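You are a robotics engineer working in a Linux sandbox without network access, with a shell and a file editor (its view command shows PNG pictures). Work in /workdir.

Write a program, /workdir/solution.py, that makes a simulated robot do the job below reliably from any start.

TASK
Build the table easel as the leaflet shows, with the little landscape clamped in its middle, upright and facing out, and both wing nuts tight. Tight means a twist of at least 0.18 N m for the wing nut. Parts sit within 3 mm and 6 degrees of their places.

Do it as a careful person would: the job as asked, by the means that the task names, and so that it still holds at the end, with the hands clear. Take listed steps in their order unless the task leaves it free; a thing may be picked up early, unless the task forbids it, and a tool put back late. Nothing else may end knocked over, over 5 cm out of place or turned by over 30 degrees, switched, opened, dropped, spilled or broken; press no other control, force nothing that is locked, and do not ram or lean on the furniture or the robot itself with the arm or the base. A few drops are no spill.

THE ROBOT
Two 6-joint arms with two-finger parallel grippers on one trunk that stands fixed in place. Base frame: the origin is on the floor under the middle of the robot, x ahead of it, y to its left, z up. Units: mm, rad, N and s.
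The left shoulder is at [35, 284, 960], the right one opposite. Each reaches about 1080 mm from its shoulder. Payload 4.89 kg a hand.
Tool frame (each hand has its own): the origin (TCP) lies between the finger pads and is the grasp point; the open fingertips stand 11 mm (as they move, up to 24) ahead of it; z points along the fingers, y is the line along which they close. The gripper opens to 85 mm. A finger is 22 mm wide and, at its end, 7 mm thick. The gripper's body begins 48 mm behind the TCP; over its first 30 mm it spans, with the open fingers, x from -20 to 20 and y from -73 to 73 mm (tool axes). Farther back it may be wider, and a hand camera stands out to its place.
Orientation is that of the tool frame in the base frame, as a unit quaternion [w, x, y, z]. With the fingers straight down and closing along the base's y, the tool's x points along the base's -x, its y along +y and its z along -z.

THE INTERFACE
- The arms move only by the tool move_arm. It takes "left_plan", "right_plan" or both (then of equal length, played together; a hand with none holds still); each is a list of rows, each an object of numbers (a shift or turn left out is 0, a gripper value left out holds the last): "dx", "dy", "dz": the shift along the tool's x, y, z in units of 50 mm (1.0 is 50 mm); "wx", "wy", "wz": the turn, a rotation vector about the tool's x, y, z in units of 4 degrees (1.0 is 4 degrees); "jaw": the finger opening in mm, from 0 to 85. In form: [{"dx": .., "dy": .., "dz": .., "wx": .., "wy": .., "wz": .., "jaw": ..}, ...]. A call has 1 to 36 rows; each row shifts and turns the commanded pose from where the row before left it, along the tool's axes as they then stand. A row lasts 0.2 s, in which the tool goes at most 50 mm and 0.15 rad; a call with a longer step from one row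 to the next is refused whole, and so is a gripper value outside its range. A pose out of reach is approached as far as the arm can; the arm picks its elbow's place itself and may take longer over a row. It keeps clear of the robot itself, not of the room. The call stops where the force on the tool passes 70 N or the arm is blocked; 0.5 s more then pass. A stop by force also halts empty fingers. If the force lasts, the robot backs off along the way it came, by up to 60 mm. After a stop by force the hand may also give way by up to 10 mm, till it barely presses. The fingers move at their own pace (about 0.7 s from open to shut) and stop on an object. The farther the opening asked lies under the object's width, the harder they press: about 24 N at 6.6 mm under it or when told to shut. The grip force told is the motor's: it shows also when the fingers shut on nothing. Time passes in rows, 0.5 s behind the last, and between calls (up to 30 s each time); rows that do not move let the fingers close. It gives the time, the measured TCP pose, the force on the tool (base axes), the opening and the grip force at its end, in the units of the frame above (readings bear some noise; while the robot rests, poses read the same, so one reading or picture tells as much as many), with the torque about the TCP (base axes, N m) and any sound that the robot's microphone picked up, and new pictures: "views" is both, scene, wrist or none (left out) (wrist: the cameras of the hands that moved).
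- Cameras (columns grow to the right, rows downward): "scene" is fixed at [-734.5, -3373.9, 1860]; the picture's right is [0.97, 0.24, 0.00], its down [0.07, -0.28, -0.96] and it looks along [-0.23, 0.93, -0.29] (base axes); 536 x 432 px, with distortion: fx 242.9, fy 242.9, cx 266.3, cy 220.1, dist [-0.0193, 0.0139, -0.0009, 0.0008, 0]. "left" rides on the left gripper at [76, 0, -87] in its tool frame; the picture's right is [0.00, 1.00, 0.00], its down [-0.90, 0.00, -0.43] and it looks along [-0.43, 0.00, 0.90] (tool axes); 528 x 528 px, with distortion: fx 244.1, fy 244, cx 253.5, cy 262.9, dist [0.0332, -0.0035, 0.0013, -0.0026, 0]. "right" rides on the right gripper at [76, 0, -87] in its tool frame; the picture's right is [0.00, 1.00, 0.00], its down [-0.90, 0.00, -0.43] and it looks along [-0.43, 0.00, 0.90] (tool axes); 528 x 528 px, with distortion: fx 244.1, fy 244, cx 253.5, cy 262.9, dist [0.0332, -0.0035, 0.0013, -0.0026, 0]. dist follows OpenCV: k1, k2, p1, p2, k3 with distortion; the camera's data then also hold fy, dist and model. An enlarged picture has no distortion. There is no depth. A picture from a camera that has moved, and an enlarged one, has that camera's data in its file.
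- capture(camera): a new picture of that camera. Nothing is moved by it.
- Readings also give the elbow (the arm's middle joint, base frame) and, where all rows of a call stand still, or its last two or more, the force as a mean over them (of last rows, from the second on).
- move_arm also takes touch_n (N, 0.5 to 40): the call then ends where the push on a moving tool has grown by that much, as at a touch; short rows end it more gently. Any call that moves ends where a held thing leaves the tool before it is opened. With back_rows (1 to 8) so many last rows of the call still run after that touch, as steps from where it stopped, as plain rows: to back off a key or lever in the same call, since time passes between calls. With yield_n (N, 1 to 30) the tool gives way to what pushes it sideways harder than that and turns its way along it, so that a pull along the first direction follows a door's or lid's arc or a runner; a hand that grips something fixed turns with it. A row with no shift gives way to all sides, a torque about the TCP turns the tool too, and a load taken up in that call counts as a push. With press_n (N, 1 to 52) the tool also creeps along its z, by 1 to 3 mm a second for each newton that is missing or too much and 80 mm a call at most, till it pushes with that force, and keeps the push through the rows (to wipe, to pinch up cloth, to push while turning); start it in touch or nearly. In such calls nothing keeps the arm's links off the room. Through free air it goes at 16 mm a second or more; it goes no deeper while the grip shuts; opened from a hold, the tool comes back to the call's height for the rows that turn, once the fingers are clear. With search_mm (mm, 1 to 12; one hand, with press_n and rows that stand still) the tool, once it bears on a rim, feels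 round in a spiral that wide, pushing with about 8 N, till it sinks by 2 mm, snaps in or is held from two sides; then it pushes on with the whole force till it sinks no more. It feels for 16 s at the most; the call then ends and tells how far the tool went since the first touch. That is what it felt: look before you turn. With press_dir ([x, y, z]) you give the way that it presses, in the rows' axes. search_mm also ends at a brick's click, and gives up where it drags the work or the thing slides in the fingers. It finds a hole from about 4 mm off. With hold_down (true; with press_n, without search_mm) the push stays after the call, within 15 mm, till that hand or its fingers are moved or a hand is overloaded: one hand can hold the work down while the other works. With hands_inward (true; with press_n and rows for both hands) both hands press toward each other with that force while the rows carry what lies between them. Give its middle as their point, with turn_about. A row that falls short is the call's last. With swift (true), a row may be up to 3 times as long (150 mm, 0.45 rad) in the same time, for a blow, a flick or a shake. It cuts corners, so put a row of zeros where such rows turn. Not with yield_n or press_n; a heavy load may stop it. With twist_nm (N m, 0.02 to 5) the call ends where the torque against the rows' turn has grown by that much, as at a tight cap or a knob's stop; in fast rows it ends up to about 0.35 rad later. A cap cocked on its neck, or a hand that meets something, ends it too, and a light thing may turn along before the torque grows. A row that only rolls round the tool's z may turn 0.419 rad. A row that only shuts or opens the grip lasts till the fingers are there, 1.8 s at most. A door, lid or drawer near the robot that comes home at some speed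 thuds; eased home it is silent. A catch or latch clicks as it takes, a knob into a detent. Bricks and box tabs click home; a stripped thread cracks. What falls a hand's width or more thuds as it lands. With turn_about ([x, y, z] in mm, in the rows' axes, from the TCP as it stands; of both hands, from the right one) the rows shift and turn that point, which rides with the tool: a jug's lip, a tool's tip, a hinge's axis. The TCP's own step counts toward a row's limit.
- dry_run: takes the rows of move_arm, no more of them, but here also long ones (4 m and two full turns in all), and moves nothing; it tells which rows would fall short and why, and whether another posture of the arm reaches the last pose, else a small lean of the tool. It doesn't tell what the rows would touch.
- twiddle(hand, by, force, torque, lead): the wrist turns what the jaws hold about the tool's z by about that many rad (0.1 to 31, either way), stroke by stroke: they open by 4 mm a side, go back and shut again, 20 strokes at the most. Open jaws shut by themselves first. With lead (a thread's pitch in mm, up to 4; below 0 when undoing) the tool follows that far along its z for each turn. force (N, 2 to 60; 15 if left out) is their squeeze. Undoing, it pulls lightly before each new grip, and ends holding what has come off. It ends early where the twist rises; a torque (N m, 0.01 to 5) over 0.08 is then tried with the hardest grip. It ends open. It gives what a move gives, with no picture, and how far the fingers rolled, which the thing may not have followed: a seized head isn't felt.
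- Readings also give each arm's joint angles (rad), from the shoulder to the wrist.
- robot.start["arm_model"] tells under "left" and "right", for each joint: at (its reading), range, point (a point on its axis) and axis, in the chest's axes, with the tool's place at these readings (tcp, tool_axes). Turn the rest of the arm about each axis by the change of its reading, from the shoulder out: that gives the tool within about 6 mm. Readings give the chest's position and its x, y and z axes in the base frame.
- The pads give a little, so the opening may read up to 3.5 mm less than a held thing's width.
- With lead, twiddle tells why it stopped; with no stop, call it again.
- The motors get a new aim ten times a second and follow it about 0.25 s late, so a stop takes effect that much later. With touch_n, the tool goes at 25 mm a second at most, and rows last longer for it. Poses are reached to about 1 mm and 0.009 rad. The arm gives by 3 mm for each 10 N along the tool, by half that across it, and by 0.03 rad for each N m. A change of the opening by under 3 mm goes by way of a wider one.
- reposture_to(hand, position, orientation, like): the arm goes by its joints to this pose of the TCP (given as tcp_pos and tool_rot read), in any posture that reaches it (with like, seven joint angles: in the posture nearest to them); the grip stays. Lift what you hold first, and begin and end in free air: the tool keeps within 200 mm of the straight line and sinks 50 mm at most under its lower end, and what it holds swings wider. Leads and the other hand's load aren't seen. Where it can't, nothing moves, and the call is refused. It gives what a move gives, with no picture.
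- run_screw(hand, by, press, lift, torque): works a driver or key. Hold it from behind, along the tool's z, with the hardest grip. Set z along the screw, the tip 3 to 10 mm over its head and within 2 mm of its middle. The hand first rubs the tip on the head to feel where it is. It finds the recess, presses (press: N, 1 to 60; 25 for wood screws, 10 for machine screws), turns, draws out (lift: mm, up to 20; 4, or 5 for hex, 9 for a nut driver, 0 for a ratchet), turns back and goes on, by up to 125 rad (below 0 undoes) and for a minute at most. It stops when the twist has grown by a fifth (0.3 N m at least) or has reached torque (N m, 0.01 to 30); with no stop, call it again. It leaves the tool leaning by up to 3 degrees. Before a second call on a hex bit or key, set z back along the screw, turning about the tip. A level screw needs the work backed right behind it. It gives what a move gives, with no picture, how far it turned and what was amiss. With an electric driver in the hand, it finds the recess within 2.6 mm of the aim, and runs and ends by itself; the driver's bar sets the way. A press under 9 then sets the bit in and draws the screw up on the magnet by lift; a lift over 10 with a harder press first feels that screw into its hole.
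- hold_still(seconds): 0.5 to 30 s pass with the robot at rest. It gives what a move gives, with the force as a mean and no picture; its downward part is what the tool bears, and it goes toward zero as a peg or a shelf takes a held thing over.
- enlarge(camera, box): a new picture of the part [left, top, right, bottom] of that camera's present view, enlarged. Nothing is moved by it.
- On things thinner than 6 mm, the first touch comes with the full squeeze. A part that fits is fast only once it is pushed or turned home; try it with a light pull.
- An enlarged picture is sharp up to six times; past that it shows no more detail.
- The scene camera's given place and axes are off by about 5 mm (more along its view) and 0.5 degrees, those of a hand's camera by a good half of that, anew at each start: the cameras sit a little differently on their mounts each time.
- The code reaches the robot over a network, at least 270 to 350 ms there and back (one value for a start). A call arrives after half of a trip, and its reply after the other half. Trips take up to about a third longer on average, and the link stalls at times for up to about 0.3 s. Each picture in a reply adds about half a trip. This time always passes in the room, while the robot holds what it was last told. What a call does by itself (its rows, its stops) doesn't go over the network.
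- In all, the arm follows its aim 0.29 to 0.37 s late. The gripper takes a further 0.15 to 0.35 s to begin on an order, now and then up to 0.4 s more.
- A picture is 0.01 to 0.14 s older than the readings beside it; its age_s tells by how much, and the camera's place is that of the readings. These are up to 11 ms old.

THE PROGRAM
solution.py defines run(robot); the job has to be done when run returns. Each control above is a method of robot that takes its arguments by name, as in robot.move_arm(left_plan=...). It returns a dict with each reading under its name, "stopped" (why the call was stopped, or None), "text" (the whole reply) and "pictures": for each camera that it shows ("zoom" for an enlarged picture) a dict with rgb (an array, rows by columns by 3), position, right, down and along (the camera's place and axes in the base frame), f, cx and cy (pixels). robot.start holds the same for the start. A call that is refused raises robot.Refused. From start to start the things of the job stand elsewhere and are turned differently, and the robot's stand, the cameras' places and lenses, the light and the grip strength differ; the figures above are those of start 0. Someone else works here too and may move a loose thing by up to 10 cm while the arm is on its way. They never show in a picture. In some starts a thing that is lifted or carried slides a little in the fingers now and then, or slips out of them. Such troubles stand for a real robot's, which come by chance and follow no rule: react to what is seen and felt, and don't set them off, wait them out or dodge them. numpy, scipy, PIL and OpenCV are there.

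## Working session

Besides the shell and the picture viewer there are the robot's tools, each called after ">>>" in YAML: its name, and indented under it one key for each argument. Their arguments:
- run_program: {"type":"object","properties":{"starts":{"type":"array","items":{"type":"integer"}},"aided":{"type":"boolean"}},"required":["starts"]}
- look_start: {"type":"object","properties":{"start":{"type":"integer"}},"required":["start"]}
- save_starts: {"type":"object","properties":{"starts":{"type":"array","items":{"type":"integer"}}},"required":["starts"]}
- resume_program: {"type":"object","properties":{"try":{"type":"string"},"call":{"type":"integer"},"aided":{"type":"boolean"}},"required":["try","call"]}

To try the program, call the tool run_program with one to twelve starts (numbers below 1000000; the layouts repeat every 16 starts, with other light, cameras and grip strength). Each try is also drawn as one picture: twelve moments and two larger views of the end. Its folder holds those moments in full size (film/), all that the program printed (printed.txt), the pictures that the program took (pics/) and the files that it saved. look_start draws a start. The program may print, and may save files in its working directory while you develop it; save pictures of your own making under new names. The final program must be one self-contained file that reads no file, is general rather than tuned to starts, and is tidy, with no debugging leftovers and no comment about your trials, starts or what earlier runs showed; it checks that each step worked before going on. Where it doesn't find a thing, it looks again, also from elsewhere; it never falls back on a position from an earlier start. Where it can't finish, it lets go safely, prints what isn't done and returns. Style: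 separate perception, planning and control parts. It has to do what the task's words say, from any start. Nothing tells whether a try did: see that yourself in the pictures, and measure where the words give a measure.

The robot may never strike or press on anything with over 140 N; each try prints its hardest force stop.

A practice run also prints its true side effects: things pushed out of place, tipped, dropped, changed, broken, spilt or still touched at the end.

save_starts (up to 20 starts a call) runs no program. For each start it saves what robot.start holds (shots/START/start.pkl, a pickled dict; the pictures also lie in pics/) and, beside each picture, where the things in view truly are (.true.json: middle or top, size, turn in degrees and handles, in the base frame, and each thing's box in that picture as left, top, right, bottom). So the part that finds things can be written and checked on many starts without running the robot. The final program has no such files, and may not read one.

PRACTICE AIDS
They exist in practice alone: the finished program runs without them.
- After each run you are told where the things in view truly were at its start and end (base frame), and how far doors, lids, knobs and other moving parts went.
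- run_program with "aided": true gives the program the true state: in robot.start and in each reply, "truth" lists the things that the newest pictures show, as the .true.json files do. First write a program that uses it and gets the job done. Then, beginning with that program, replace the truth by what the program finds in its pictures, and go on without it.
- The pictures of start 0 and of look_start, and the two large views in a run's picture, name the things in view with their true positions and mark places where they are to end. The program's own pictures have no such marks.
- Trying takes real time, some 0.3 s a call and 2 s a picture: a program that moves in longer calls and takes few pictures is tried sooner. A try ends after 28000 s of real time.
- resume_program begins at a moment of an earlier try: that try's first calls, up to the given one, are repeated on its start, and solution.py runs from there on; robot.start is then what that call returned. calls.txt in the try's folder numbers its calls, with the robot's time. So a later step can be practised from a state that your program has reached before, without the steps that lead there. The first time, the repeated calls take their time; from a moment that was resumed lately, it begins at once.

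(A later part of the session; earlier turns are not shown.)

```bash
cd /workdir && cat src/d_detect.py src/d_scene.py
```

```text
# ======================================================================================
# Perception, part 2: finding things on the table, and calibrating a camera on them.
# ======================================================================================

def ramp(value, low, high):
    return np.clip((value - low) / (high - low), 0, 1)


def hues(view):
    """How much redder and how much bluer than the table each pixel is, as logarithms."""
    return cv2.split(view.chroma - view.mount.table_colour)


def brassy(view):
    red, blue = hues(view)
    return ramp(blue + 1.5 * np.maximum(red - 0.05, 0), -0.15, -0.5) * ramp(red, -0.3, -0.2)


def papery(view):
    red, blue = hues(view)
    return ramp(blue - red, 0.18, 0.32) * ramp(red, -0.45, -0.35) * ramp(view.lab[..., 0], 25, 40)


def painted(view):
    """The blues and greens of the landscape, which neither wood nor bare canvas has."""
    return ramp(hues(view)[0], -0.3, -0.42)


def vivid(view):
    """Colours far from the line on which those of paper and of all woods lie."""
    red, blue = hues(view)
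    along = np.clip(0.6 * red - 0.8 * blue, -0.35, 0.25)
    return ramp(np.hypot(red - 0.6 * along, blue + 0.8 * along), 0.15, 0.3)


class Ground:
    """A square grid over the table, onto which pictures are laid at a chosen height."""

    def __init__(self, centre, radius, cell=2.5):
        self.cell = cell
        steps = np.arange(-radius, radius, cell)
        self.xy = np.stack(np.meshgrid(steps, steps), axis=-1) + centre[:2]

    def level(self, z):
        return np.dstack([self.xy, np.full(self.xy.shape[:2], z)])

    def laid(self, view, z, image):
        """An image of the view as it falls on the level z, and how well each cell is seen."""
        local = apply(inv(view.pose), self.level(z))
        pixels = project(view.lens, local)
        steepness = np.maximum(view.eye[2] - z, 0) / np.linalg.norm(local, axis=2)
        return sample(image, pixels), sample(view.clear, pixels) * (local[..., 2] > 20) * steepness ** 3

    def fused(self, views, z, images, blockers=()):
        """The mean of the views' images on a level, leaving out what the blockers hide."""
        total, weights = 0.0, 0.03
        for view, image in zip(views, images):
            values, weight = self.laid(view, z, image)
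            weight = weight * (1 - self.laid(view, z, view.covered(blockers))[0])
            total, weights = total + weight * values, weights + weight
        return np.float32(total / weights)

    def edge_field(self, views, z):
        """How edge-like the views find each cell on a level: a complex number at twice the edge's angle."""
        total, weights = 0.0, 0.1
        for view in views:
            lab, weight = self.laid(view, z, view.lab)
            slope = cv2.Sobel(lab, cv2.CV_32F, 1, 0, scale=1 / 8) + 1j * cv2.Sobel(lab, cv2.CV_32F, 0, 1, scale=1 / 8)
            field = -(slope ** 2).sum(axis=2)
            total, weights = total + weight * field / (np.abs(field) + 9.0), weights + weight
        return ndimage.gaussian_filter(np.complex64(total / weights), 0.6)

    def mean_under(self, image, offsets, yaw):
        """For each cell, the image's mean over these offsets (mm) from it, turned by the yaw."""
        cells = np.rint(apply(turn("z", yaw), offsets)[:, :2] / self.cell).astype(int)
        pad, size = np.abs(cells).max(), len(image)
        padded, total = np.pad(image, pad), np.zeros_like(image)
        for column, row in cells + pad:
            total += padded[row:row + size, column:column + size]
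        return total / len(cells)

    def best_places(self, score_at, yaws, z, count):
        """The poses at the highest local maxima of a score over cells and yaws."""
        best, best_yaw = np.zeros(self.xy.shape[:2], np.float32), np.zeros(self.xy.shape[:2])
        for yaw in yaws:
            score = score_at(yaw)
            best_yaw[score > best] = yaw
            best = np.maximum(best, score)
        tops = np.argwhere((best >= ndimage.maximum_filter(best, round(60 / self.cell))) & (best > 0))
        tops = [tuple(top) for top in tops[np.argsort(-best[tuple(tops.T)])[:count]]]
        return [shift(*self.xy[top], z) @ turn("z", best_yaw[top]) for top in tops]


def table_height(views, centre):
    """The level on which two views agree best."""
    ground = Ground(centre, 350, 3.0)
    levels = np.arange(450.0, min(view.eye[2] for view in views) - 200, 4.0)
    scores = []
    for z in levels:
        (a, seen_a), (b, seen_b) = (ground.laid(view, z, view.lab) for view in views)
        a, b = (np.tanh((lab - cv2.GaussianBlur(lab, (0, 0), 2.0)) / 1.5) for lab in (a, b))
        both = cv2.erode(np.float32(np.minimum(seen_a, seen_b) > 0.2), np.ones((9, 9)))[..., None]
        scores.append((a * b * both).sum() / math.sqrt((a * a * both).sum() * (b * b * both).sum() + 1e5))
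    return levels[np.argmax(scores)]


def outline_places(shape, rest, yaws, views, ground, table, count):
    """Places on the table where the top edges of a shape, resting so, lie on edges of the views."""
    points, tangents = apply(rest, shape.points), shape.tangents @ rest[:3, :3].T
    top = points[:, 2].max()
    sides = []
    for axis in (0, 1):
        edge = points[(points[:, 2] > top - 3.0) & (np.abs(tangents[:, axis]) > 0.9)]
        edge = edge[np.unique(np.rint(edge[:, :2] / np.roll((7.0, 2.0), axis)), axis=0, return_index=True)[1]]
        sides += [(1 - 2 * axis, edge[side * edge[:, 1 - axis] > 0]) for side in (-1, 1)]
    field = ground.edge_field(views, table + top)

    def score_at(yaw):
        along = np.float32((field * np.complex64(np.exp(-2j * yaw * DEG))).real)
        return math.prod(ground.mean_under(np.maximum(sign * along, 0), edge, yaw) + 0.02 for sign, edge in sides)

    return ground.best_places(score_at, yaws, table, count)


def patch_places(image, inside, outsides, yaws, ground, table, count):
    """Places on the table where an image is high on the inside points and low on each group outside."""
    def score_at(yaw):
        around = [ground.mean_under(image, points, yaw) for points in outsides]
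        return ground.mean_under(image, inside, yaw) - np.max(around, axis=0) - 0.05

    return ground.best_places(score_at, yaws, table, count)


def nut_places(views, ground, table, count, blockers):
    image = ground.fused(views, table + 9, map(brassy, views), blockers)
    inside = np.vstack([circle((0, 0, 0), 5, 8), box_corners((-15, -12, -9, 9, 12, 15), (0,), (0,))])
    outsides = [box_corners((-4, 0, 4), (-10.5, 10.5), (0,)), circle((0, 0, 0), 28, 12)]
    return patch_places(image, inside, outsides, range(0, 180, 15), ground, table, count)


def leaflet_places(views, ground, table, count, blockers):
    """Places where paper begins along a line that has the robot before it."""
    image = ground.fused(views, table, map(papery, views), blockers)
    along = np.linspace(-200, 200, 21)
    front = box_corners(along, (-106,), (0,))
    outsides = [np.vstack([front[::2], box_corners((-240, -222, 222, 240), (-90, -80), (0,))]), front]
    inside = box_corners(along, (-88, -62), (0,))
    x, y = ground.xy.mean(axis=(0, 1))
    return patch_places(image, inside, outsides, math.atan2(y, x) / DEG + np.arange(-180, 0, 3), ground, table, count)


def table_colour(views, centre, table):
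    """The commonest chroma on the table around a point."""
    laid = [Ground(centre, 200, 5.0).laid(view, table, view.chroma) for view in views]
    return np.median(np.vstack([chroma[weight > 0.05] for chroma, weight in laid]), axis=0)


def vivid_patches(views, ground, table, blockers):
    """Points of the table that large things of vivid colours stand on or hide: other people's things."""
    coloured = np.uint8(ground.fused(views, table + 20, map(vivid, views), blockers) > 0.4)
    labels, count = ndimage.label(cv2.dilate(coloured, np.ones((round(28 / ground.cell),) * 2)))
    mask = np.zeros_like(coloured)
    for label in range(1, count + 1):
        cells = np.argwhere((labels == label) & (coloured > 0))[:, ::-1]
        if len(cells) * ground.cell ** 2 > 2500:
            cv2.fillConvexPoly(mask, cv2.convexHull(np.int32(cells)), 1)
    return ground.xy[mask > 0]


def colour_share(test, pose, points, views, blockers):
    """How much of a colour the views show at these points of a thing, or None if they hardly show them."""
    total = weights = 0.0
    for view in views:
        spots = apply(pose, points)
        pixels = view.pixels(spots[view.shows(spots, blockers)])
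        if len(pixels) > 2:
            breadth = np.linalg.svd(pixels - pixels.mean(axis=0), compute_uv=False).min()
            total, weights = total + breadth * sample(test(view), pixels[None]).mean(), weights + breadth
    return total / weights if weights > 0.02 * np.linalg.norm(np.ptp(points, axis=0)) else None


def calibrate(mount, shape, pose, views, freedom, blockers=()):
    """Correct a camera's mount so that all its views show the shape at one pose. Returns that pose."""
    spread = np.r_[np.full(3, 4.0), np.full(3, 0.3 * DEG)]
    loose = freedom_in(np.eye(4), (5, 5, 5), (0.4, 0.4, 0.8))
    seen_at = [fit_pose(shape, pose, [view], loose, blockers) for view in views]
    size = 6 + freedom.shape[1]
    for reach in (2.0, 3.0, 2.5, 2.0, 1.5):
        matrix, vector = np.eye(size), np.r_[-pose_twist(mount.correction) / spread, np.zeros(size - 6)]
        for view, own in zip(views, seen_at):
            for edges in visible_edges(shape, own, [view], blockers):
                offsets, scores = edges.match(reach)
                found = edges.pixels + offsets[:, None] * edges.normals
                misses = ((found - view.pixels(apply(pose, edges.points))) * edges.normals).sum(axis=1)
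                local = inv(view.pose) @ pose
                pull = edges.pull @ local[:3, :3].T
                slopes = np.c_[-np.c_[pull, np.cross(apply(local, edges.points), pull)] * spread,
                               edges.slopes @ freedom]
                weighted = slopes.T * robust_weights(offsets, scores, edges, reach) * 0.12
                matrix, vector = matrix + weighted @ slopes, vector + weighted @ misses
        step = np.linalg.solve(matrix, vector)
        mount.correction = mount.correction @ twist_pose(step[:6] * spread)
        pose = pose @ twist_pose(freedom @ step[6:])
        seen_at = [pose] * len(views)
    return pose


# ======================================================================================
# Perception, part 3: what is known of the things on the table.
# ======================================================================================

class Thing:
    """A part or other thing; its pose is None while it is lost or in a hand."""

    def __init__(self, kind):
        self.kind, self.shape = kind, SHAPES[kind]
        self.pose = None
        self.seat = None
        self.rest = RESTS[kind][0]

    @property
    def corners(self):
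        return apply(self.pose, self.shape.corners)

    @property
    def middle(self):
        return (self.corners.min(axis=0) + self.corners.max(axis=0)) / 2


def upright_frame(shape, pose):
    """In the shape's frame: a frame under its middle with the axes of the robot's base."""
    corners = apply(pose, shape.corners)
    return inv(pose) @ shift(*corners.mean(axis=0)[:2], corners[:, 2].min())


def sliding(shape, pose, distance, angle, height=0.0):
    """The freedom of a thing that may have slid and turned on the table."""
    return freedom_in(upright_frame(shape, pose), (distance, distance, height), (0, 0, angle))


def best_views(shape, pose, views, blockers, count=4):
    """The views that show most of a shape, largest."""
    def worth(view):
        edges = Edges(shape, pose, view, blockers)
        return np.linalg.norm(edges.pull, axis=1).sum()
    return sorted(views, key=worth, reverse=True)[:count] if len(views) > count else views


class Scene:
    """The table, the things on it, and the room that they leave."""

    CLUTTER_HEIGHT = 115.0
    LIKE, SURE = 0.62, 0.8    # likenesses that tell a thing, and that it lies flat
    # For some things a colour, the share of it that they should show, and the points on them that show it.
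    MARKS = {"upright": (brassy, 0.25, box_corners((-1, 1), (-1, 1), (250, 256, 262))),
             "nut": (brassy, 0.25, np.vstack([circle((0, 0, 10.8), 5.5, 6), box_corners((-13, 13), (0,), (12, 15))])),
             "canvas": (painted, 0.25, box_corners((-60, -20, 20, 60), (-8.2,), (40, 70, 100))),
             "leaflet": (papery, 0.7, np.array([(x, 0.362 * z - 97, z) for x in range(-190, 200, 38)
                                                for z in (15, 90, 165, 240)]))}

    def __init__(self, headroom, elbowroom):
        self.headroom = headroom    # the height under which all counts as taken until the table is surveyed
        self.elbowroom = elbowroom  # and how far an arm may reach until the leaflet has shown where the wall is
        self.table = None
        self.clutter = self.patch = self.wall = None
        self.shunned = []           # points of the table where a part could not be put down
        self.holder_empty = False
        kinds = "base canvas holder leaflet ledge clamp rail upright upright nut nut".split()
        self.things = [Thing(kind) for kind in kinds]
        self.base, self.canvas, self.holder, self.leaflet = self.things[:4]

    def of_kind(self, kind):
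        return [thing for thing in self.things if thing.kind == kind]

    def placed(self, but=()):
        return [thing for thing in self.things if thing.pose is not None and thing not in but]

    def easel(self):
        return [self.base] + [thing for thing in self.things if thing.seat is not None]

    def move_easel(self, pose):
        """Note a new pose of the base; the mounted parts go along."""
        motion = pose @ inv(self.base.pose)
        for part in self.easel():
            part.pose = motion @ part.pose

    def face_out(self):
        """The base is the same both ways round: call the side toward the robot and away from the leaflet its front."""
        if self.base.pose[:2, 1] @ (self.leaflet.pose[:2, 1] + unit(self.base.pose[:2, 3])) < 0:
            self.base.pose = self.base.pose @ turn("z", 180)

    def open_seats(self, kind):
        taken = [thing.seat[:3, 3] for thing in self.of_kind(kind) if thing.seat is not None]
        return [seat for seat in SEATS[kind] if not any(np.allclose(seat[:3, 3], spot) for spot in taken)]

    def seat_pose(self, kind, seat, spot):
        """Where a seat is, going by the parts that bear it, and of the two studs by that nearer to the spot."""
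        if kind == "upright":
            return self.base.pose @ seat
        if kind == "canvas":
            ledge = self.of_kind("ledge")[0]
            pose = ledge.pose @ inv(ledge.seat) @ seat
            return pose @ shift(x=-(inv(self.base.pose) @ pose)[0, 3])
        if kind == "nut":
            holes = apply(self.of_kind("rail")[0].pose, box_corners((-POST_X, POST_X), (0,), (RAIL_TOP,)))
            pose = self.base.pose @ seat
            pose[:2, 3] = min(holes, key=lambda hole: np.linalg.norm(hole - pose[:3, 3]))[:2]
            return pose
        posts = sorted(self.of_kind("upright"), key=lambda post: post.seat[0, 3])
        tips = [apply(post.pose, (0, 0, STUD_TIP)) for post in posts]
        across = self.of_kind("clamp")[0].pose[:3, 0] if kind == "rail" else tips[1] - tips[0]
        frame = shift(*np.mean(tips, axis=0)) @ turn("z", math.atan2(across[1], across[0]) / DEG) @ shift(z=-STUD_Z)
        if kind == "rail":
            near = np.argmin([np.linalg.norm(tip - spot) for tip in tips])
            frame[:3, 3] += tips[near] - apply(frame, (posts[near].seat[0, 3], 0, STUD_Z))
        return frame @ seat

    def blockers(self, *but):
        return [(thing.shape, thing.pose) for thing in self.placed(but)]

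    def gaps(self, spheres, ignore=()):
        """Each sphere's clearance."""
        points = spheres[..., :3].reshape(-1, 3)
        gaps = points[:, 2] - (self.table if self.clutter is not None else self.headroom)
        if "table" in ignore:
            gaps += 1000
        for thing in self.placed(ignore):
            local = apply(inv(thing.pose), points)
            near = (np.maximum(thing.shape.low - local, local - thing.shape.high) < 90).all(axis=1)
            for solid in thing.shape.solids if near.any() else ():
                gaps[near] = np.minimum(gaps[near], solid.clearance(local[near]))
        if self.wall is not None:
            gaps = np.minimum(gaps, self.wall_gaps(points))
        if self.clutter is not None:
            above = points[:, 2] - self.table - self.CLUTTER_HEIGHT
            low = above < 90
            beside = self.clutter.query(points[low, :2], distance_upper_bound=90)[0]
            gaps[low] = np.minimum(gaps[low], np.hypot(np.maximum(above[low], 0), beside) - 2)
        return gaps.reshape(spheres.shape[:-1]) - spheres[..., 3]

    def wall_gaps(self, points):
        """Clearance from the wall, and from the shelves and cupboards that may line it on either side of the work."""
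        x, y, z = apply(inv(self.wall), points).T
        shelves, cupboards = -150 - y, np.maximum(-370 - y, z - 350)
        return np.minimum(110 - y, np.maximum(630 - np.abs(x), np.minimum(shelves, cupboards)))

    def mark_ground(self):
        """Note the patch of the table that the things have shown to be there, and the wall behind the leaflet.

        The long things lie roughly square to that wall.
        """
        long_things = [inv(self.leaflet.pose) @ thing.pose for thing in self.placed(self.of_kind("nut") + [self.holder])]
        square = np.angle(np.exp(4j * DEG * np.array([heading(pose) for pose in long_things])).sum(), deg=True) / 4
        self.wall = self.leaflet.pose @ turn("z", square)
        corners = np.vstack([thing.corners for thing in self.placed([self.leaflet])])[:, :2]
        self.patch = ConvexHull(corners).equations

    def overhang(self, points):
        """How far each point lies outside the patch."""
        return (points[..., :2] @ self.patch[:, :2].T + self.patch[:, 2]).max(axis=-1)

    def supports(self, thing, poses):
        """At which of these poses the middle half of a thing lies over the patch."""
        core = (thing.shape.corners + thing.shape.corners.mean(axis=0)) / 2
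        return self.overhang(np.einsum("nij,kj->nki", poses[:, :3, :3], core) + poses[:, None, :3, 3]).max(axis=1) < 0

    def patch_points(self):
        points = Ground(self.base.middle, 500, 22.0).level(self.table).reshape(-1, 3)
        return points[self.overhang(points) < -10]

    def spots(self, thing):
        """Points of the patch with some room around them for a thing."""
        points = self.patch_points()
        for spot in self.shunned:
            points = points[np.linalg.norm(points - spot, axis=1) > 70]
        return points[self.gaps(np.c_[points + 10 * UP, 0 * points[:, 0]], [thing, "table"]) > 20]

    def map_clutter(self, views):
        ground = Ground(self.base.middle, 640, 4.0)
        patches = vivid_patches(views, ground, self.table, self.blockers())
        self.clutter = cKDTree(np.vstack([patches, ground.xy[0, 0] - 1e4]))

    def is_taken(self, thing, pose):
        """Whether the thing, at this pose, would lie in another."""
        points = apply(pose, thing.shape.points[::5] * 0.8 + thing.shape.corners.mean(axis=0) * 0.2)
        inside = np.zeros(len(points), bool)
        for other in self.placed([thing, self.holder]):
            for solid in other.shape.solids:
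                inside |= solid.clearance(apply(inv(other.pose), points)) < 2.0
        return inside.mean() > (0.4 if thing.kind == "nut" else 0.12)

    def likeness(self, thing, pose, views):
        """How well the views bear out the thing at a pose, from 0 to 1: by its edges, and its colour if it tells."""
        blockers = self.blockers(thing)
        score = agreement(thing.shape, pose, best_views(thing.shape, pose, views, blockers), blockers)
        if thing is self.leaflet:
            score = min(1.0, 1.6 * score)
        if thing.kind in self.MARKS:
            colour = self.colouring(thing, pose, views)
            score *= 0.8 if colour is None else 0.5 + 0.5 * colour
        return score

    def colouring(self, thing, pose, views):
        """How well the views show a thing's telling colour at a pose, from 0 to 1. None if they hardly show its place."""
        test, full, points = self.MARKS[thing.kind]
        opaque = [(thing.shape, pose)] if thing in (self.canvas, self.leaflet) else []
        share = colour_share(test, pose, points, views, self.blockers(thing) + opaque)
        return share and ramp(share, 0.4 * full, full)

    def is_reversed(self, views):
        """Whether the views show the canvas to face the other way than was thought."""
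        front, back = (self.colouring(self.canvas, self.canvas.pose @ turn("z", yaw), views) for yaw in (0, 180))
        return (0.3 if back is None else back) > (0.3 if front is None else front)

    def places(self, thing, rest, views, centre, radius):
        blockers = self.blockers(thing)
        if thing is self.leaflet:
            return leaflet_places(views, Ground(centre, radius + 100, 4.0), self.table, 4, blockers)
        if thing.kind == "nut":
            places = nut_places(views, Ground(centre, radius), self.table, 7, blockers)
            yaws = (0,) if lean(rest) < 45 else (-30, 0, 30, 150, 180, 210)
            return [place @ turn("z", yaw) for place in places for yaw in yaws]
        yaws = np.arange(0, 360 if thing.kind in ONE_SIDED else 180, 2.5)
        places = outline_places(thing.shape, rest, yaws, views, Ground(centre, radius), self.table, 7)
        return places + [place @ turn("z", 180) for place in places if thing.kind in ONE_SIDED]

    def fit_resting(self, thing, guess, views):
        """The pose near a guess at which the views show a thing that rests on the table."""
        distance, angle = {"nut": (3, 8), "leaflet": (10, 1.5)}.get(thing.kind, (3, 1.5))
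        blockers = self.blockers(thing)
        return fit_pose(thing.shape, guess, best_views(thing.shape, guess, views, blockers),
                        sliding(thing.shape, guess, distance, angle), blockers)

    def rests(self, thing):
        """How a thing may rest unless it has toppled."""
        return [shift(z=HOLDER_FLOOR)] if thing is self.canvas and not self.holder_empty else RESTS[thing.kind]

    def candidates(self, thing, views, centre, radius, rests=None):
        """Poses on the table at which the views may show a thing, as (likeness, pose), best first."""
        guesses = [place @ rest for rest in rests or self.rests(thing)
                   for place in self.places(thing, rest, views, centre, radius)]
        poses = [self.fit_resting(thing, guess, views) for guess in guesses if not self.is_taken(thing, guess)]
        return sorted(((self.likeness(thing, pose, views), pose) for pose in poses), key=first, reverse=True)

    def fit_fallen(self, thing, guess, views):
        """The pose near a rough guess at which the views show a thing that may lean on another."""
        shifts, turns = np.array([(2, 2, 2), (14, 14, 8)] if thing.kind == "nut" else [(10, 4, 5), (4, 4, 3)])
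        blockers = self.blockers(thing)
        views = best_views(thing.shape, guess, views, blockers)
        for loose in (1.0, 0.5):
            freedom = freedom_in(shift(*thing.shape.corners.mean(axis=0)), loose * shifts, loose * turns)
            guess = fit_pose(thing.shape, guess, views, freedom, blockers)
        return guess

    def suspects(self, thing, views, centre, radius):
        """The best pose at each place where the views may show a fallen thing, as (likeness, pose), best first."""
        shape, blockers = thing.shape, self.blockers(thing)
        found = self.candidates(thing, views, centre, radius, self.rests(thing) + TOPPLED[thing.kind])
        if found and found[0][0] < self.SURE:
            poses = [self.fit_fallen(thing, pose, views) for _, pose in found[:6]]
            found += [(self.likeness(thing, pose, views) - 0.05, pose) for pose in poses if is_propped(thing.kind, pose)]
        found = sorted((pair for pair in found if not self.is_taken(thing, pair[1])), key=first, reverse=True)
        best = []
        while found:
            middles = np.array([apply(pose, shape.corners.mean(axis=0)) for _, pose in found])
            here = np.linalg.norm(middles - middles[0], axis=1) < 30
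            rivals = [pair for pair in itertools.compress(found, here) if pair[0] > found[0][0] - 0.15]
            views_here = best_views(shape, found[0][1], views, blockers)
            best.append(max(rivals, key=lambda pair: evidence(shape, pair[1], views_here, blockers)))
            found = list(itertools.compress(found, ~here))
        return best

    def find(self, things, views, centre, radius):
        """Look for the lost ones of these things. Returns those that are still lost."""
        for kind in dict.fromkeys(thing.kind for thing in things if thing.pose is None):
            lost = [thing for thing in things if thing.kind == kind and thing.pose is None]
            for likeness, pose in self.candidates(lost[0], views, centre, radius):
                if lost and likeness > self.LIKE and not self.is_taken(lost[0], pose):
                    self.put(lost.pop(0), pose)
        return [thing for thing in things if thing.pose is None]

    def put(self, thing, pose):
        """Note where a loose thing lies. The canvas's holder is under it until it is first taken out."""
        thing.pose = pose
        thing.rest = nearest_rest(thing.kind, pose)
        if thing is self.canvas and not self.holder_empty:
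            self.holder.pose = raised(pose, -HOLDER_FLOOR)
```

```bash
cd /workdir && cat src/h_looking.py src/g_control.py
```

```text
# ======================================================================================
# Control, part 2: taking the cameras to where they can find and follow things.
# ======================================================================================

# How far each part may sit off in its seat: shifts (mm) and turns (degrees) along its axes.
PLAY = {"upright": ((0.25, 0.25, 0.3), (0.5, 0.6, 0.7)), "ledge": ((0.6, 0.6, 0.4), (0.5, 0.3, 0.4)),
        "canvas": ((2.0, 0.7, 0.4), (1.0, 0.3, 0.5)), "clamp": ((0.6, 0.6, 0.4), (0.5, 0.3, 0.4)),
        "rail": ((1.0, 1.0, 0.4), (0.4, 0.3, 0.8)), "nut": ((0.5, 0.5, 1.0), (1.0, 1.0, 4.0))}
SAG = 0.3    # degrees by which the weight on the ledge draws the uprights forward in their mortises


class Looker:
    """Keeps the scene true to the table."""

    def __init__(self, rig):
        self.rig, self.scene = rig, rig.scene
        self.random = np.random.default_rng(0)
        self.vouched = None    # a thing that shows poorly from close by, but that a search found in its place

    def visit(self, planner, options, take):
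        """Go to each (tool pose, joint angles) option, the nearest next, and take pictures there."""
        options, views = list(options), []
        while options:
            pose, _ = options.pop(int(np.argmin([planner.travel(joints) for _, joints in options])))
            try:
                self.rig.go(planner, pose)
            except NoWay as trouble:
                print(trouble)
                continue
            views.append(take())
        return views

    def ring(self, planner, centre):
        """Wide views outward from over a point of the table, four ways."""
        options = []
        for bearing in range(0, 360, 90):
            for radius in (300, 220, 140):
                target = centre + apply(turn("z", bearing), (radius, 0, 0))
                poses = planner.view_poses(target, (470,), (20,), (bearing + 180, bearing + 160, bearing + 200))
                if poses:
                    options.append(poses[0])
                    break
        return self.visit(planner, options, planner.hand.picture)

    def measure_table(self, planner):
        """Two views side by side, and the level on which they agree."""
        hand, target = planner.hand, self.rig.centre - 280 * UP
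        options = planner.view_poses(target, (470, 520), (20,))
        if not options:
            raise Trouble("there is no place to see the table from")
        pose, _ = min(options, key=lambda option: planner.travel(option[1]))
        inward = unit((planner.arm.foot - pose[:3, 3]) * (1, 1, 0))
        views = []
        for spot in (pose, shift(*(110 * np.cross(UP, inward) + 15 * inward)) @ pose):
            self.rig.go(planner, spot, 85.0)
            views.append(hand.picture())
        return views, table_height(views, target)

    def find_base(self, views, centre):
        """The base, and with it the table's true height, which may lie a little off the centre's."""
        scene, base, best = self.scene, self.scene.base, (0.0, None)
        for offset in (-6, -20, 8, -34):
            scene.table = centre[2] + offset
            for _, pose in scene.candidates(base, views, centre, 400)[:2]:
                pose = fit_pose(base.shape, pose, views, sliding(base.shape, pose, 3, 1, 6))
                best = max(best, (scene.likeness(base, pose, views), pose), key=first)
            if best[0] > 0.6:
                break
        if best[0] < 0.35:
            raise Trouble("the base is not to be seen")
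        base.pose = best[1]
        scene.table = base.pose[2, 3]

    def look_around_base(self, planner):
        """Wide and close views of the base from five places, as unlike as the arm can reach."""
        hand, base = planner.hand, self.scene.base
        options = planner.view_poses(base.middle, (400, 480, 560), (10, 35, 52))

        def novelty(option):
            pose = option[0]
            return min(gap_between(pose, other)[1] + 1.5 * lean(inv(pose) @ other) for other, _ in chosen) \
                - 0.05 * np.linalg.norm(pose[:3, 3] - base.middle)

        chosen = sorted(options, key=lambda option: planner.travel(option[1]))[:1]
        while len(chosen) < min(5, len(options)):
            chosen.append(max(options, key=novelty))
        views = self.visit(planner, chosen, lambda: (hand.picture(), hand.close_up(base.corners, 20)))
        if len(views) < 2:
            raise Trouble(f"the {hand.side} hand cannot see the base")
        return zip(*views)

    def calibrate(self, planner):
        """Look at the base from several sides and correct the camera's mount. Returns the wide views."""
        scene, base, mount = self.scene, self.scene.base, planner.hand.mount
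        for _ in range(3):
            wide, close = self.look_around_base(planner)
            blockers = scene.blockers(base)
            pose = fit_pose(base.shape, base.pose, wide, sliding(base.shape, base.pose, 10, 2, 12), blockers)
            pose = calibrate(mount, base.shape, pose, close, sliding(base.shape, pose, 5, 2, 5), blockers)
            if agreement(base.shape, pose, close, blockers) > 0.6:
                scene.move_easel(pose)
                mount.table_colour = table_colour(wide, pose[:3, 3], pose[2, 3])
                planner.hand.calibrated = True
                return list(wide)
            mount.correction = np.eye(4)
            self.find_easel(wide)
        raise Trouble(f"the {planner.hand.side} hand's views of the base do not agree")

    def survey(self):
        """Find the table and all things on it."""
        scene, planner = self.scene, self.rig.surveyor()
        views, level = self.measure_table(planner)
        centre = np.r_[self.rig.centre[:2], level]
        scene.headroom = level + SHAPES["leaflet"].high[2] + 10
        views += self.ring(planner, centre)
        self.find_base(views, centre)
        views += self.calibrate(planner)
        scene.table = scene.base.pose[2, 3]
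        lost = scene.find([thing for thing in scene.things if thing is not scene.holder], views, centre, 560)
        if lost:
            views += self.look_over(planner, scene.base.middle, 3) + self.ring(planner, scene.base.middle)
            lost = scene.find(lost, views, scene.base.middle, 560)
        for thing in scene.leaflet, scene.canvas:
            if thing.pose is None:
                raise Trouble(f"the {thing.kind} is not to be seen")
        scene.map_clutter(views)
        scene.mark_ground()
        for thing in lost:
            if self.examine(planner, thing, views, scene.base.middle, 560):
                scene.mark_ground()

    def check_loose(self, planner, thing):
        """Fit a thing on the table anew from close by, or else search for it. Returns whether it was in its place."""
        scene, views = self.scene, [planner.hand.close_up(thing.corners)]
        freedom = sliding(thing.shape, thing.pose, 3.0, 8.0 if thing.kind == "nut" else 2.0, 0.5)
        pose = fit_pose(thing.shape, thing.pose, views, freedom, scene.blockers(thing))
        vouched, self.vouched = self.vouched, None
        moved = np.linalg.norm(apply(pose, thing.shape.corners) - thing.corners, axis=1).mean()
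        if scene.likeness(thing, pose, views) > (0.36 if moved < 6 else scene.LIKE):
            scene.put(thing, pose)
        elif thing is not vouched:
            middle = thing.middle
            self.relocate(planner, thing, middle)
            self.vouched = thing if np.linalg.norm(thing.middle - middle) < 5 else None
            return False
        return True

    def look_over(self, planner, centre, count, take=None):
        """Views of a point of the table, wide unless told otherwise, from a few places as unlike as the arm can reach."""
        options = planner.view_poses(centre, (340, 430, 520), (10, 30, 45))
        chosen = sorted(options, key=lambda option: planner.travel(option[1]))[:1]

        def novelty(option):
            eye = (option[0] @ planner.hand.mount.camera)[:3, 3]
            apart = min(np.linalg.norm(eye - (other @ planner.hand.mount.camera)[:3, 3]) for other, _ in chosen)
            return min(apart, 220) - 0.4 * np.linalg.norm(eye - centre) - 30 * planner.travel(option[1])

        while len(chosen) < min(count, len(options)):
            chosen.append(max(options, key=novelty))
        return self.visit(planner, chosen, take or planner.hand.picture)

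    def sweep(self, planner):
        """Wide views all over the table, from other sides each time."""
        points = self.random.permutation(self.scene.patch_points())
        options = [planner.view_poses(point, (430, 520), (10, 25)) for point in points[spread_out(points, 8)]]
        return self.visit(planner, [some[self.random.integers(len(some))] for some in options if some], planner.hand.picture)

    def relocate(self, planner, thing, near):
        """Find a thing that is not where it was: near that point first, then all over the table."""
        scene, centre = self.scene, np.r_[near[:2], self.scene.table]
        thing.pose = None
        views = self.look_over(planner, centre, 2)
        if self.is_seated(thing, views) or self.examine(planner, thing, views, centre, 240):
            return
        views += self.sweep(planner)
        if not self.is_seated(thing, views) and not self.examine(planner, thing, views, scene.base.middle, 560):
            raise Trouble(f"the {thing.kind} is lost")

    def examine(self, planner, thing, views, centre, radius):
        """Go through the places where the views may show a lost thing, from close by if in doubt.

        Returns whether the thing was found.
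        """
        scene = self.scene
        for likeness, pose in scene.suspects(thing, views, centre, radius)[:3]:
            if 0.3 < likeness < 0.76 or likeness > 0.3 and flips_from(thing.kind, pose):
                corners = apply(pose, thing.shape.corners)
                middle, size = corners.mean(axis=0), np.ptp(corners, axis=0).max()
                close = self.look_over(planner, middle, 2, functools.partial(planner.hand.close_up, corners, 25.0))
                likeness, pose = (close and scene.suspects(thing, close, middle, 25 + size * 0.6) or [(0.0, None)])[0]
            if likeness > scene.LIKE:
                scene.put(thing, pose)
                if thing is scene.canvas:
                    self.check_facing(planner)
                return True
        return False

    def check_facing(self, planner):
        """See from before or behind which side of the canvas is painted. The wrong way round, it is not mounted."""
        canvas = self.scene.canvas
        bearings = heading(canvas.pose) + np.array([-125, -90, -55, 55, 90, 125])
        options = planner.view_poses(canvas.middle, (300, 380, 460), (35, 50), bearings)
        nearest = sorted(options, key=lambda option: planner.travel(option[1]))[:1]
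        if self.scene.is_reversed(self.visit(planner, nearest, planner.hand.picture)):
            canvas.pose, canvas.seat = canvas.pose @ turn("z", 180), None

    def is_seated(self, thing, views):
        """Whether a lost part has dropped into its seat; if so, that is noted."""
        scene = self.scene
        for seat in scene.open_seats(thing.kind) if thing.kind != "nut" else ():
            pose = fit_pose(thing.shape, scene.base.pose @ seat, views, freedom_in(np.eye(4), (1.5,) * 3, (1,) * 3),
                            scene.blockers())
            if scene.likeness(thing, pose, views) > scene.LIKE:
                thing.pose, thing.seat = pose, seat
                return True
        return False

    def find_easel(self, views):
        """Find the base, which is not where it was."""
        scene, parts = self.scene, self.scene.easel()
        poses = [part.pose for part in parts]
        for part in parts:
            part.pose = None
        found = scene.candidates(scene.base, views, poses[0][:3, 3], 240)
        for part, pose in zip(parts, poses):
            part.pose = pose
        if not found or found[0][0] < 0.4:
            raise Trouble("the base is lost")
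        scene.move_easel(max((found[0][1], found[0][1] @ turn("z", 180)), key=lambda pose: pose[:3, 0] @ poses[0][:3, 0]))

    def relocate_easel(self):
        """See where the easel stands, with a hand whose view no part blocks."""
        planner = next(planner for planner in self.rig.planners if not planner.hand.load)
        views = self.look_over(planner, self.scene.base.middle, 3)
        if self.fit_easel(planner.hand, views, ()) < 0.55:
            self.find_easel(views)

    def fit_load(self, hand, views):
        """Fit the held part anew, from farther off if it has slid. Returns how well it agrees with the views."""
        shape, guess, blockers = hand.load.shape, views[-1].tool @ hand.held, self.scene.blockers()
        turns = {"ledge": (1.0, 1.5, 0.3), "nut": (0.5, 1.5, 4.0)}.get(hand.load.kind, (0.1, 1.5, 0.1))
        best, score, strained = guess, -1.0, False
        for loose in (1.0, 3.0, 7.0):
            freedom = freedom_in(inv(hand.held), (1.5 * loose, 0.7, 1.2 * loose), np.multiply(turns, (1, loose, 1)))
            pose = fit_pose(shape, guess, views, freedom, blockers)
            share = agreement(shape, pose, views, blockers)
            if share > score + (-0.03 if strained else 0.06 + loose / 70):
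                best, score = pose, share
            strained = gap_between(guess, best)[0] > 2 * loose
            if score > 0.8 and not strained:
                break
        hand.hold = hand.hold._replace(pose=inv(best) @ views[-1].tool)
        return score

    def fit_easel(self, hand, views, kinds):
        """Fit the base anew, and then the mounted parts of these kinds. Returns how well the easel agrees."""
        scene, base = self.scene, self.scene.base
        load = [(hand.load.shape, hand.tool @ hand.held)] if hand.load else []
        blockers = scene.blockers(base) + load
        pose, score = base.pose, -1.0
        for loose in (1.0, 4.0):
            fitted = fit_pose(base.shape, base.pose, views, sliding(base.shape, base.pose, loose, loose / 2, 0.3), blockers)
            share = agreement(base.shape, fitted, views, blockers, credit=3.0)
            if share > score + 0.08:
                pose, score = fitted, share
            if score > 0.85:
                break
        scene.move_easel(pose)
        outlines = visible_edges(base.shape, pose, views, blockers)
        sag = 0.0 if scene.open_seats("ledge") else SAG
        for part in scene.easel():
            if part.kind in kinds:
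                blockers = scene.blockers(part) + load
                guess = base.pose @ turn("x", sag) @ part.seat if part.kind == "upright" else part.pose
                part.pose = fit_pose(part.shape, guess, views, freedom_in(np.eye(4), *PLAY[part.kind]), blockers)
                outlines += visible_edges(part.shape, part.pose, views, blockers)
        return share_found(outlines, credit=3.0)

    def fit_stud(self, hand, seat, views):
        """A nut's seat, moved from the middle of the rail's hole to where the stud stands in it."""
        freedom = freedom_in(np.eye(4), (1.0, 1.0, 0.2), ())
        pose = fit_pose(SHAPES["stud"], seat, views, freedom, [(hand.load.shape, hand.tool @ hand.held)])
        return raised(pose, seat[2, 3] - pose[2, 3])

    def fit_mounted(self, hand, part):
        """Fit a part that was just mounted. Returns its shift from its seat, or None if it is not to be seen there."""
        views, scene = [hand.picture()], self.scene
        self.fit_easel(hand, views, ())
        blockers, guess, score = scene.blockers(part), part.pose, -1.0
        for loose in (1.0, 3.0, 9.0):
            shifts, turns = PLAY[part.kind]
            shifts = np.multiply(shifts, (min(loose, 4.0), 1, loose))
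            pose = fit_pose(part.shape, guess, views, freedom_in(np.eye(4), shifts, turns), blockers)
            share = agreement(part.shape, pose, views, blockers)
            if share > score + 0.1:
                part.pose, score = pose, share
        return (inv(scene.base.pose) @ part.pose - part.seat)[:3, 3] if score > 0.3 else None


# ======================================================================================
# Control, part 1: one hand's moves, grip and camera.
# ======================================================================================

class Trouble(Exception):
    """A step did not work out."""


class NoWay(Trouble):
    """An arm has no clear way to where it is wanted."""


class Slipped(Trouble):
    """A part has slipped out of the fingers."""


class Askew(Trouble):
    """A part is no longer held as it was gripped."""


class Hand:
    """One arm with its gripper and camera, and its latest readings."""

    def __init__(self, robot, side):
        self.robot, self.side = robot, side
        start = robot.start
        model = start["arm_model"][side]
        self.arm = Kinematics(model, np.array(start["chest position"]))
        self.take_readings(start)
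        self.aim, self.doubt = self.tool, 0.0
        self.mount = Mount(pose_from_axes(model["tool_axes"], self.tool[:3, 3]), start["pictures"][side])
        self.calibrated = False
        self.load = self.hold = None    # the part in the hand, and the grip on it as it now is

    @property
    def held(self):
        """The load's pose in the tool frame."""
        return inv(self.hold.pose)

    def take_readings(self, reply):
        def reading(name):
            return np.array(reply[f"{self.side}_{name}"], float)

        w, x, y, z = reading("tool_rot")
        self.tool = shift(*reading("tcp_pos"))
        self.tool[:3, :3] = Rotation.from_quat([x, y, z, w]).as_matrix()
        self.joints = np.delete(reading("joint angles"), 2)
        self.opening = float(reading("finger_gap"))
        self.force = reading("mean force" if f"{self.side}_mean force" in reply else "ft_force")
        self.torque = reading("ft_torque")
        self.stopped = reply["stopped"]

    def follow(self, poses, jaw=None, **options):
        """Take the tool through the poses, one row each. Returns whether it got to the end."""
        for start in range(0, len(poses), 36):
            path = [self.aim] + poses[start:start + 36]
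            steps = np.array([pose_twist(inv(a) @ b) for a, b in zip(path, path[1:])])
            rows = [dict(zip(("dx", "dy", "dz", "wx", "wy", "wz"), row))
                    for row in (steps / np.repeat([50, 4 * DEG], 3)).round(6).tolist()]
            if jaw is not None and start == 0:
                rows[0]["jaw"] = float(jaw)
            self.take_readings(self.robot.move_arm(**{f"{self.side}_plan": rows}, **options))
            self.update_aim(path, np.abs(steps[:, :3]).sum() + 200 * np.abs(steps[:, 3:]).sum())
            if self.load:
                self.check_hold()
            if self.stopped:
                return False
        return True

    def check_hold(self):
        if self.opening < 1.5 or self.stopped_by("left the tool"):
            raise Slipped(f"the {self.load.kind} slipped out of the fingers")
        if abs(self.opening - self.hold.width) > 4.0:
            self.hold = self.hold._replace(width=self.opening, mounts=False)
            raise Askew(f"the {self.load.kind} turned in the fingers")

    def update_aim(self, path, length):
        """Keep track of the commanded pose. Each move lands a little off it, so weigh the readings in."""
        if not self.stopped and gap_between(path[-1], self.tool)[0] > 7 + 0.4 * np.linalg.norm(self.force):
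            self.stopped = "short of its aim"
        if self.stopped and self.stopped_by("as was asked"):
            fine = [pose for a, b in zip(path, path[1:]) for pose in between(a, b, 0.25, 0.1)]
            self.aim = min(fine, key=lambda pose: np.dot(gap_between(pose, self.tool), (1, 2)))
            self.doubt += 0.5
        elif self.stopped:
            self.aim, self.doubt = self.tool, 4.0
        elif length > 1e-3:
            self.aim = path[-1]
            self.doubt += 0.03 + (length / 200) ** 2
            if np.linalg.norm(self.force) < 3.0:
                gain = self.doubt / (self.doubt + 1)
                self.aim = self.aim @ twist_pose(gain * pose_twist(inv(self.aim) @ self.tool))
                self.doubt = gain

    def stopped_by(self, words):
        return words in (self.stopped or "")

    def line(self, goal, step=30.0, angle=6.0, **options):
        """A straight move, by at most a step (mm) and an angle (degrees) in each row."""
        return self.follow(between(self.aim, goal, step, angle)[1:], **options)

    def travel(self, joints, step):
        """Follow a route of joint angles, starting and ending softly."""
        poses = self.arm.forward(joints)[0]
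        steps = np.array([gap_between(a, b) for a, b in zip(poses, poses[1:])]) / (step, step / 6)
        rows = np.r_[0, np.cumsum(steps.max(axis=1) + 1e-6)]
        count = math.ceil(rows[-1]) + 2
        pace = np.minimum(1.0, np.minimum(np.arange(count) + 1, count - np.arange(count)) / 2.0)
        marks = np.cumsum(pace) / pace.sum() * rows[-1]
        even = np.stack([np.interp(marks, rows, angles) for angles in joints.T], axis=1)
        return self.follow(list(self.arm.forward(even)[0]))

    def feel(self, goal, force, step):
        """Move straight toward the goal until the push grows by the force. Returns how far it is still off."""
        way = unit(goal[:3, 3] - self.tool[:3, 3])
        self.line(goal, step, touch_n=force)
        return float((goal[:3, 3] - self.tool[:3, 3]) @ way)

    def grip(self, opening):
        self.follow([self.aim], jaw=opening)
        return self.opening

    def rest(self, seconds=0.6):
        """Stand still and take the mean force."""
        self.take_readings(self.robot.hold_still(seconds=seconds))
        return self.force

    def picture(self):
        return self.view(self.robot.capture(camera=self.side)["pictures"][self.side])

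    def close_up(self, points, border=8.0):
        """An enlarged picture that holds these points (base frame), with a border (mm) around them."""
        local = apply(inv(self.tool @ self.mount.camera), points)
        pixels = project(self.mount.lens, local)
        size = np.array(self.mount.lens["rgb"].shape[1::-1]) - 1.0
        border *= self.mount.lens["f"] / max(np.median(local[:, 2]), 50.0)
        low, high = np.clip(pixels.min(axis=0) - border, 0, size), np.clip(pixels.max(axis=0) + border, 0, size)
        half = np.clip((high - low).max(), size.min() / 5, size.min()) / 2
        middle = np.clip((low + high) / 2, half, size - half)
        box = np.rint(np.r_[middle - half, middle + half]).astype(int).tolist()
        return self.view(self.robot.enlarge(camera=self.side, box=box)["pictures"]["zoom"])

    def view(self, picture):
        """A picture as a view. It also tells where the tool has come to rest."""
        view = View(picture, self.mount, self.opening)
        self.tool = view.tool
        return view


class Rig:
    """Both arms in the scene. One works at a time, while the other is parked."""

    def __init__(self, robot):
        hands = [Hand(robot, side) for side in ("left", "right")]
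        self.centre = np.mean([hand.tool[:3, 3] for hand in hands], axis=0)
        nearest = min(np.linalg.norm((self.centre - hand.arm.foot)[:2]) for hand in hands)
        self.scene = Scene(self.centre[2] - 25, nearest + 330)
        self.planners = [Planner(hand, other, self.scene) for hand, other in (hands, hands[::-1])]
        self.parked = []

    def surveyor(self):
        """The planner of the arm that is nearer to the work."""
        return min(self.planners, key=lambda planner: np.linalg.norm(planner.arm.foot - self.centre))

    def park(self, planner):
        if planner not in self.parked:
            self.follow_route(planner, planner.arm.tool(planner.PARKED))
            self.parked.append(planner)

    def go(self, planner, goal, jaw=None):
        """Take a hand to a tool pose through free air, and set its fingers to an opening there."""
        self.park(next(other for other in self.planners if other is not planner))
        self.parked = [other for other in self.parked if other is not planner]
        self.follow_route(planner, goal, jaw)

    def follow_route(self, planner, goal, jaw=None):
        hand = planner.hand
        route = planner.route(goal, jaw)
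        if route is None:
            raise NoWay(f"the {hand.side} arm finds no clear way")
        if not hand.travel(route, 28.0 if hand.load else 36.0):
            trouble = NoWay(f"the {hand.side} arm was {hand.stopped}")
            planner.bumps = np.vstack([planner.bumps, hand.joints])
            reached = np.argmin([planner.travel(joints) for joints in route])
            hand.travel(np.vstack([hand.joints, route[reached::-1][:20]]), 20.0)
            raise trouble
        if jaw and abs(jaw - hand.opening) > 1.0:
            hand.grip(jaw)
```

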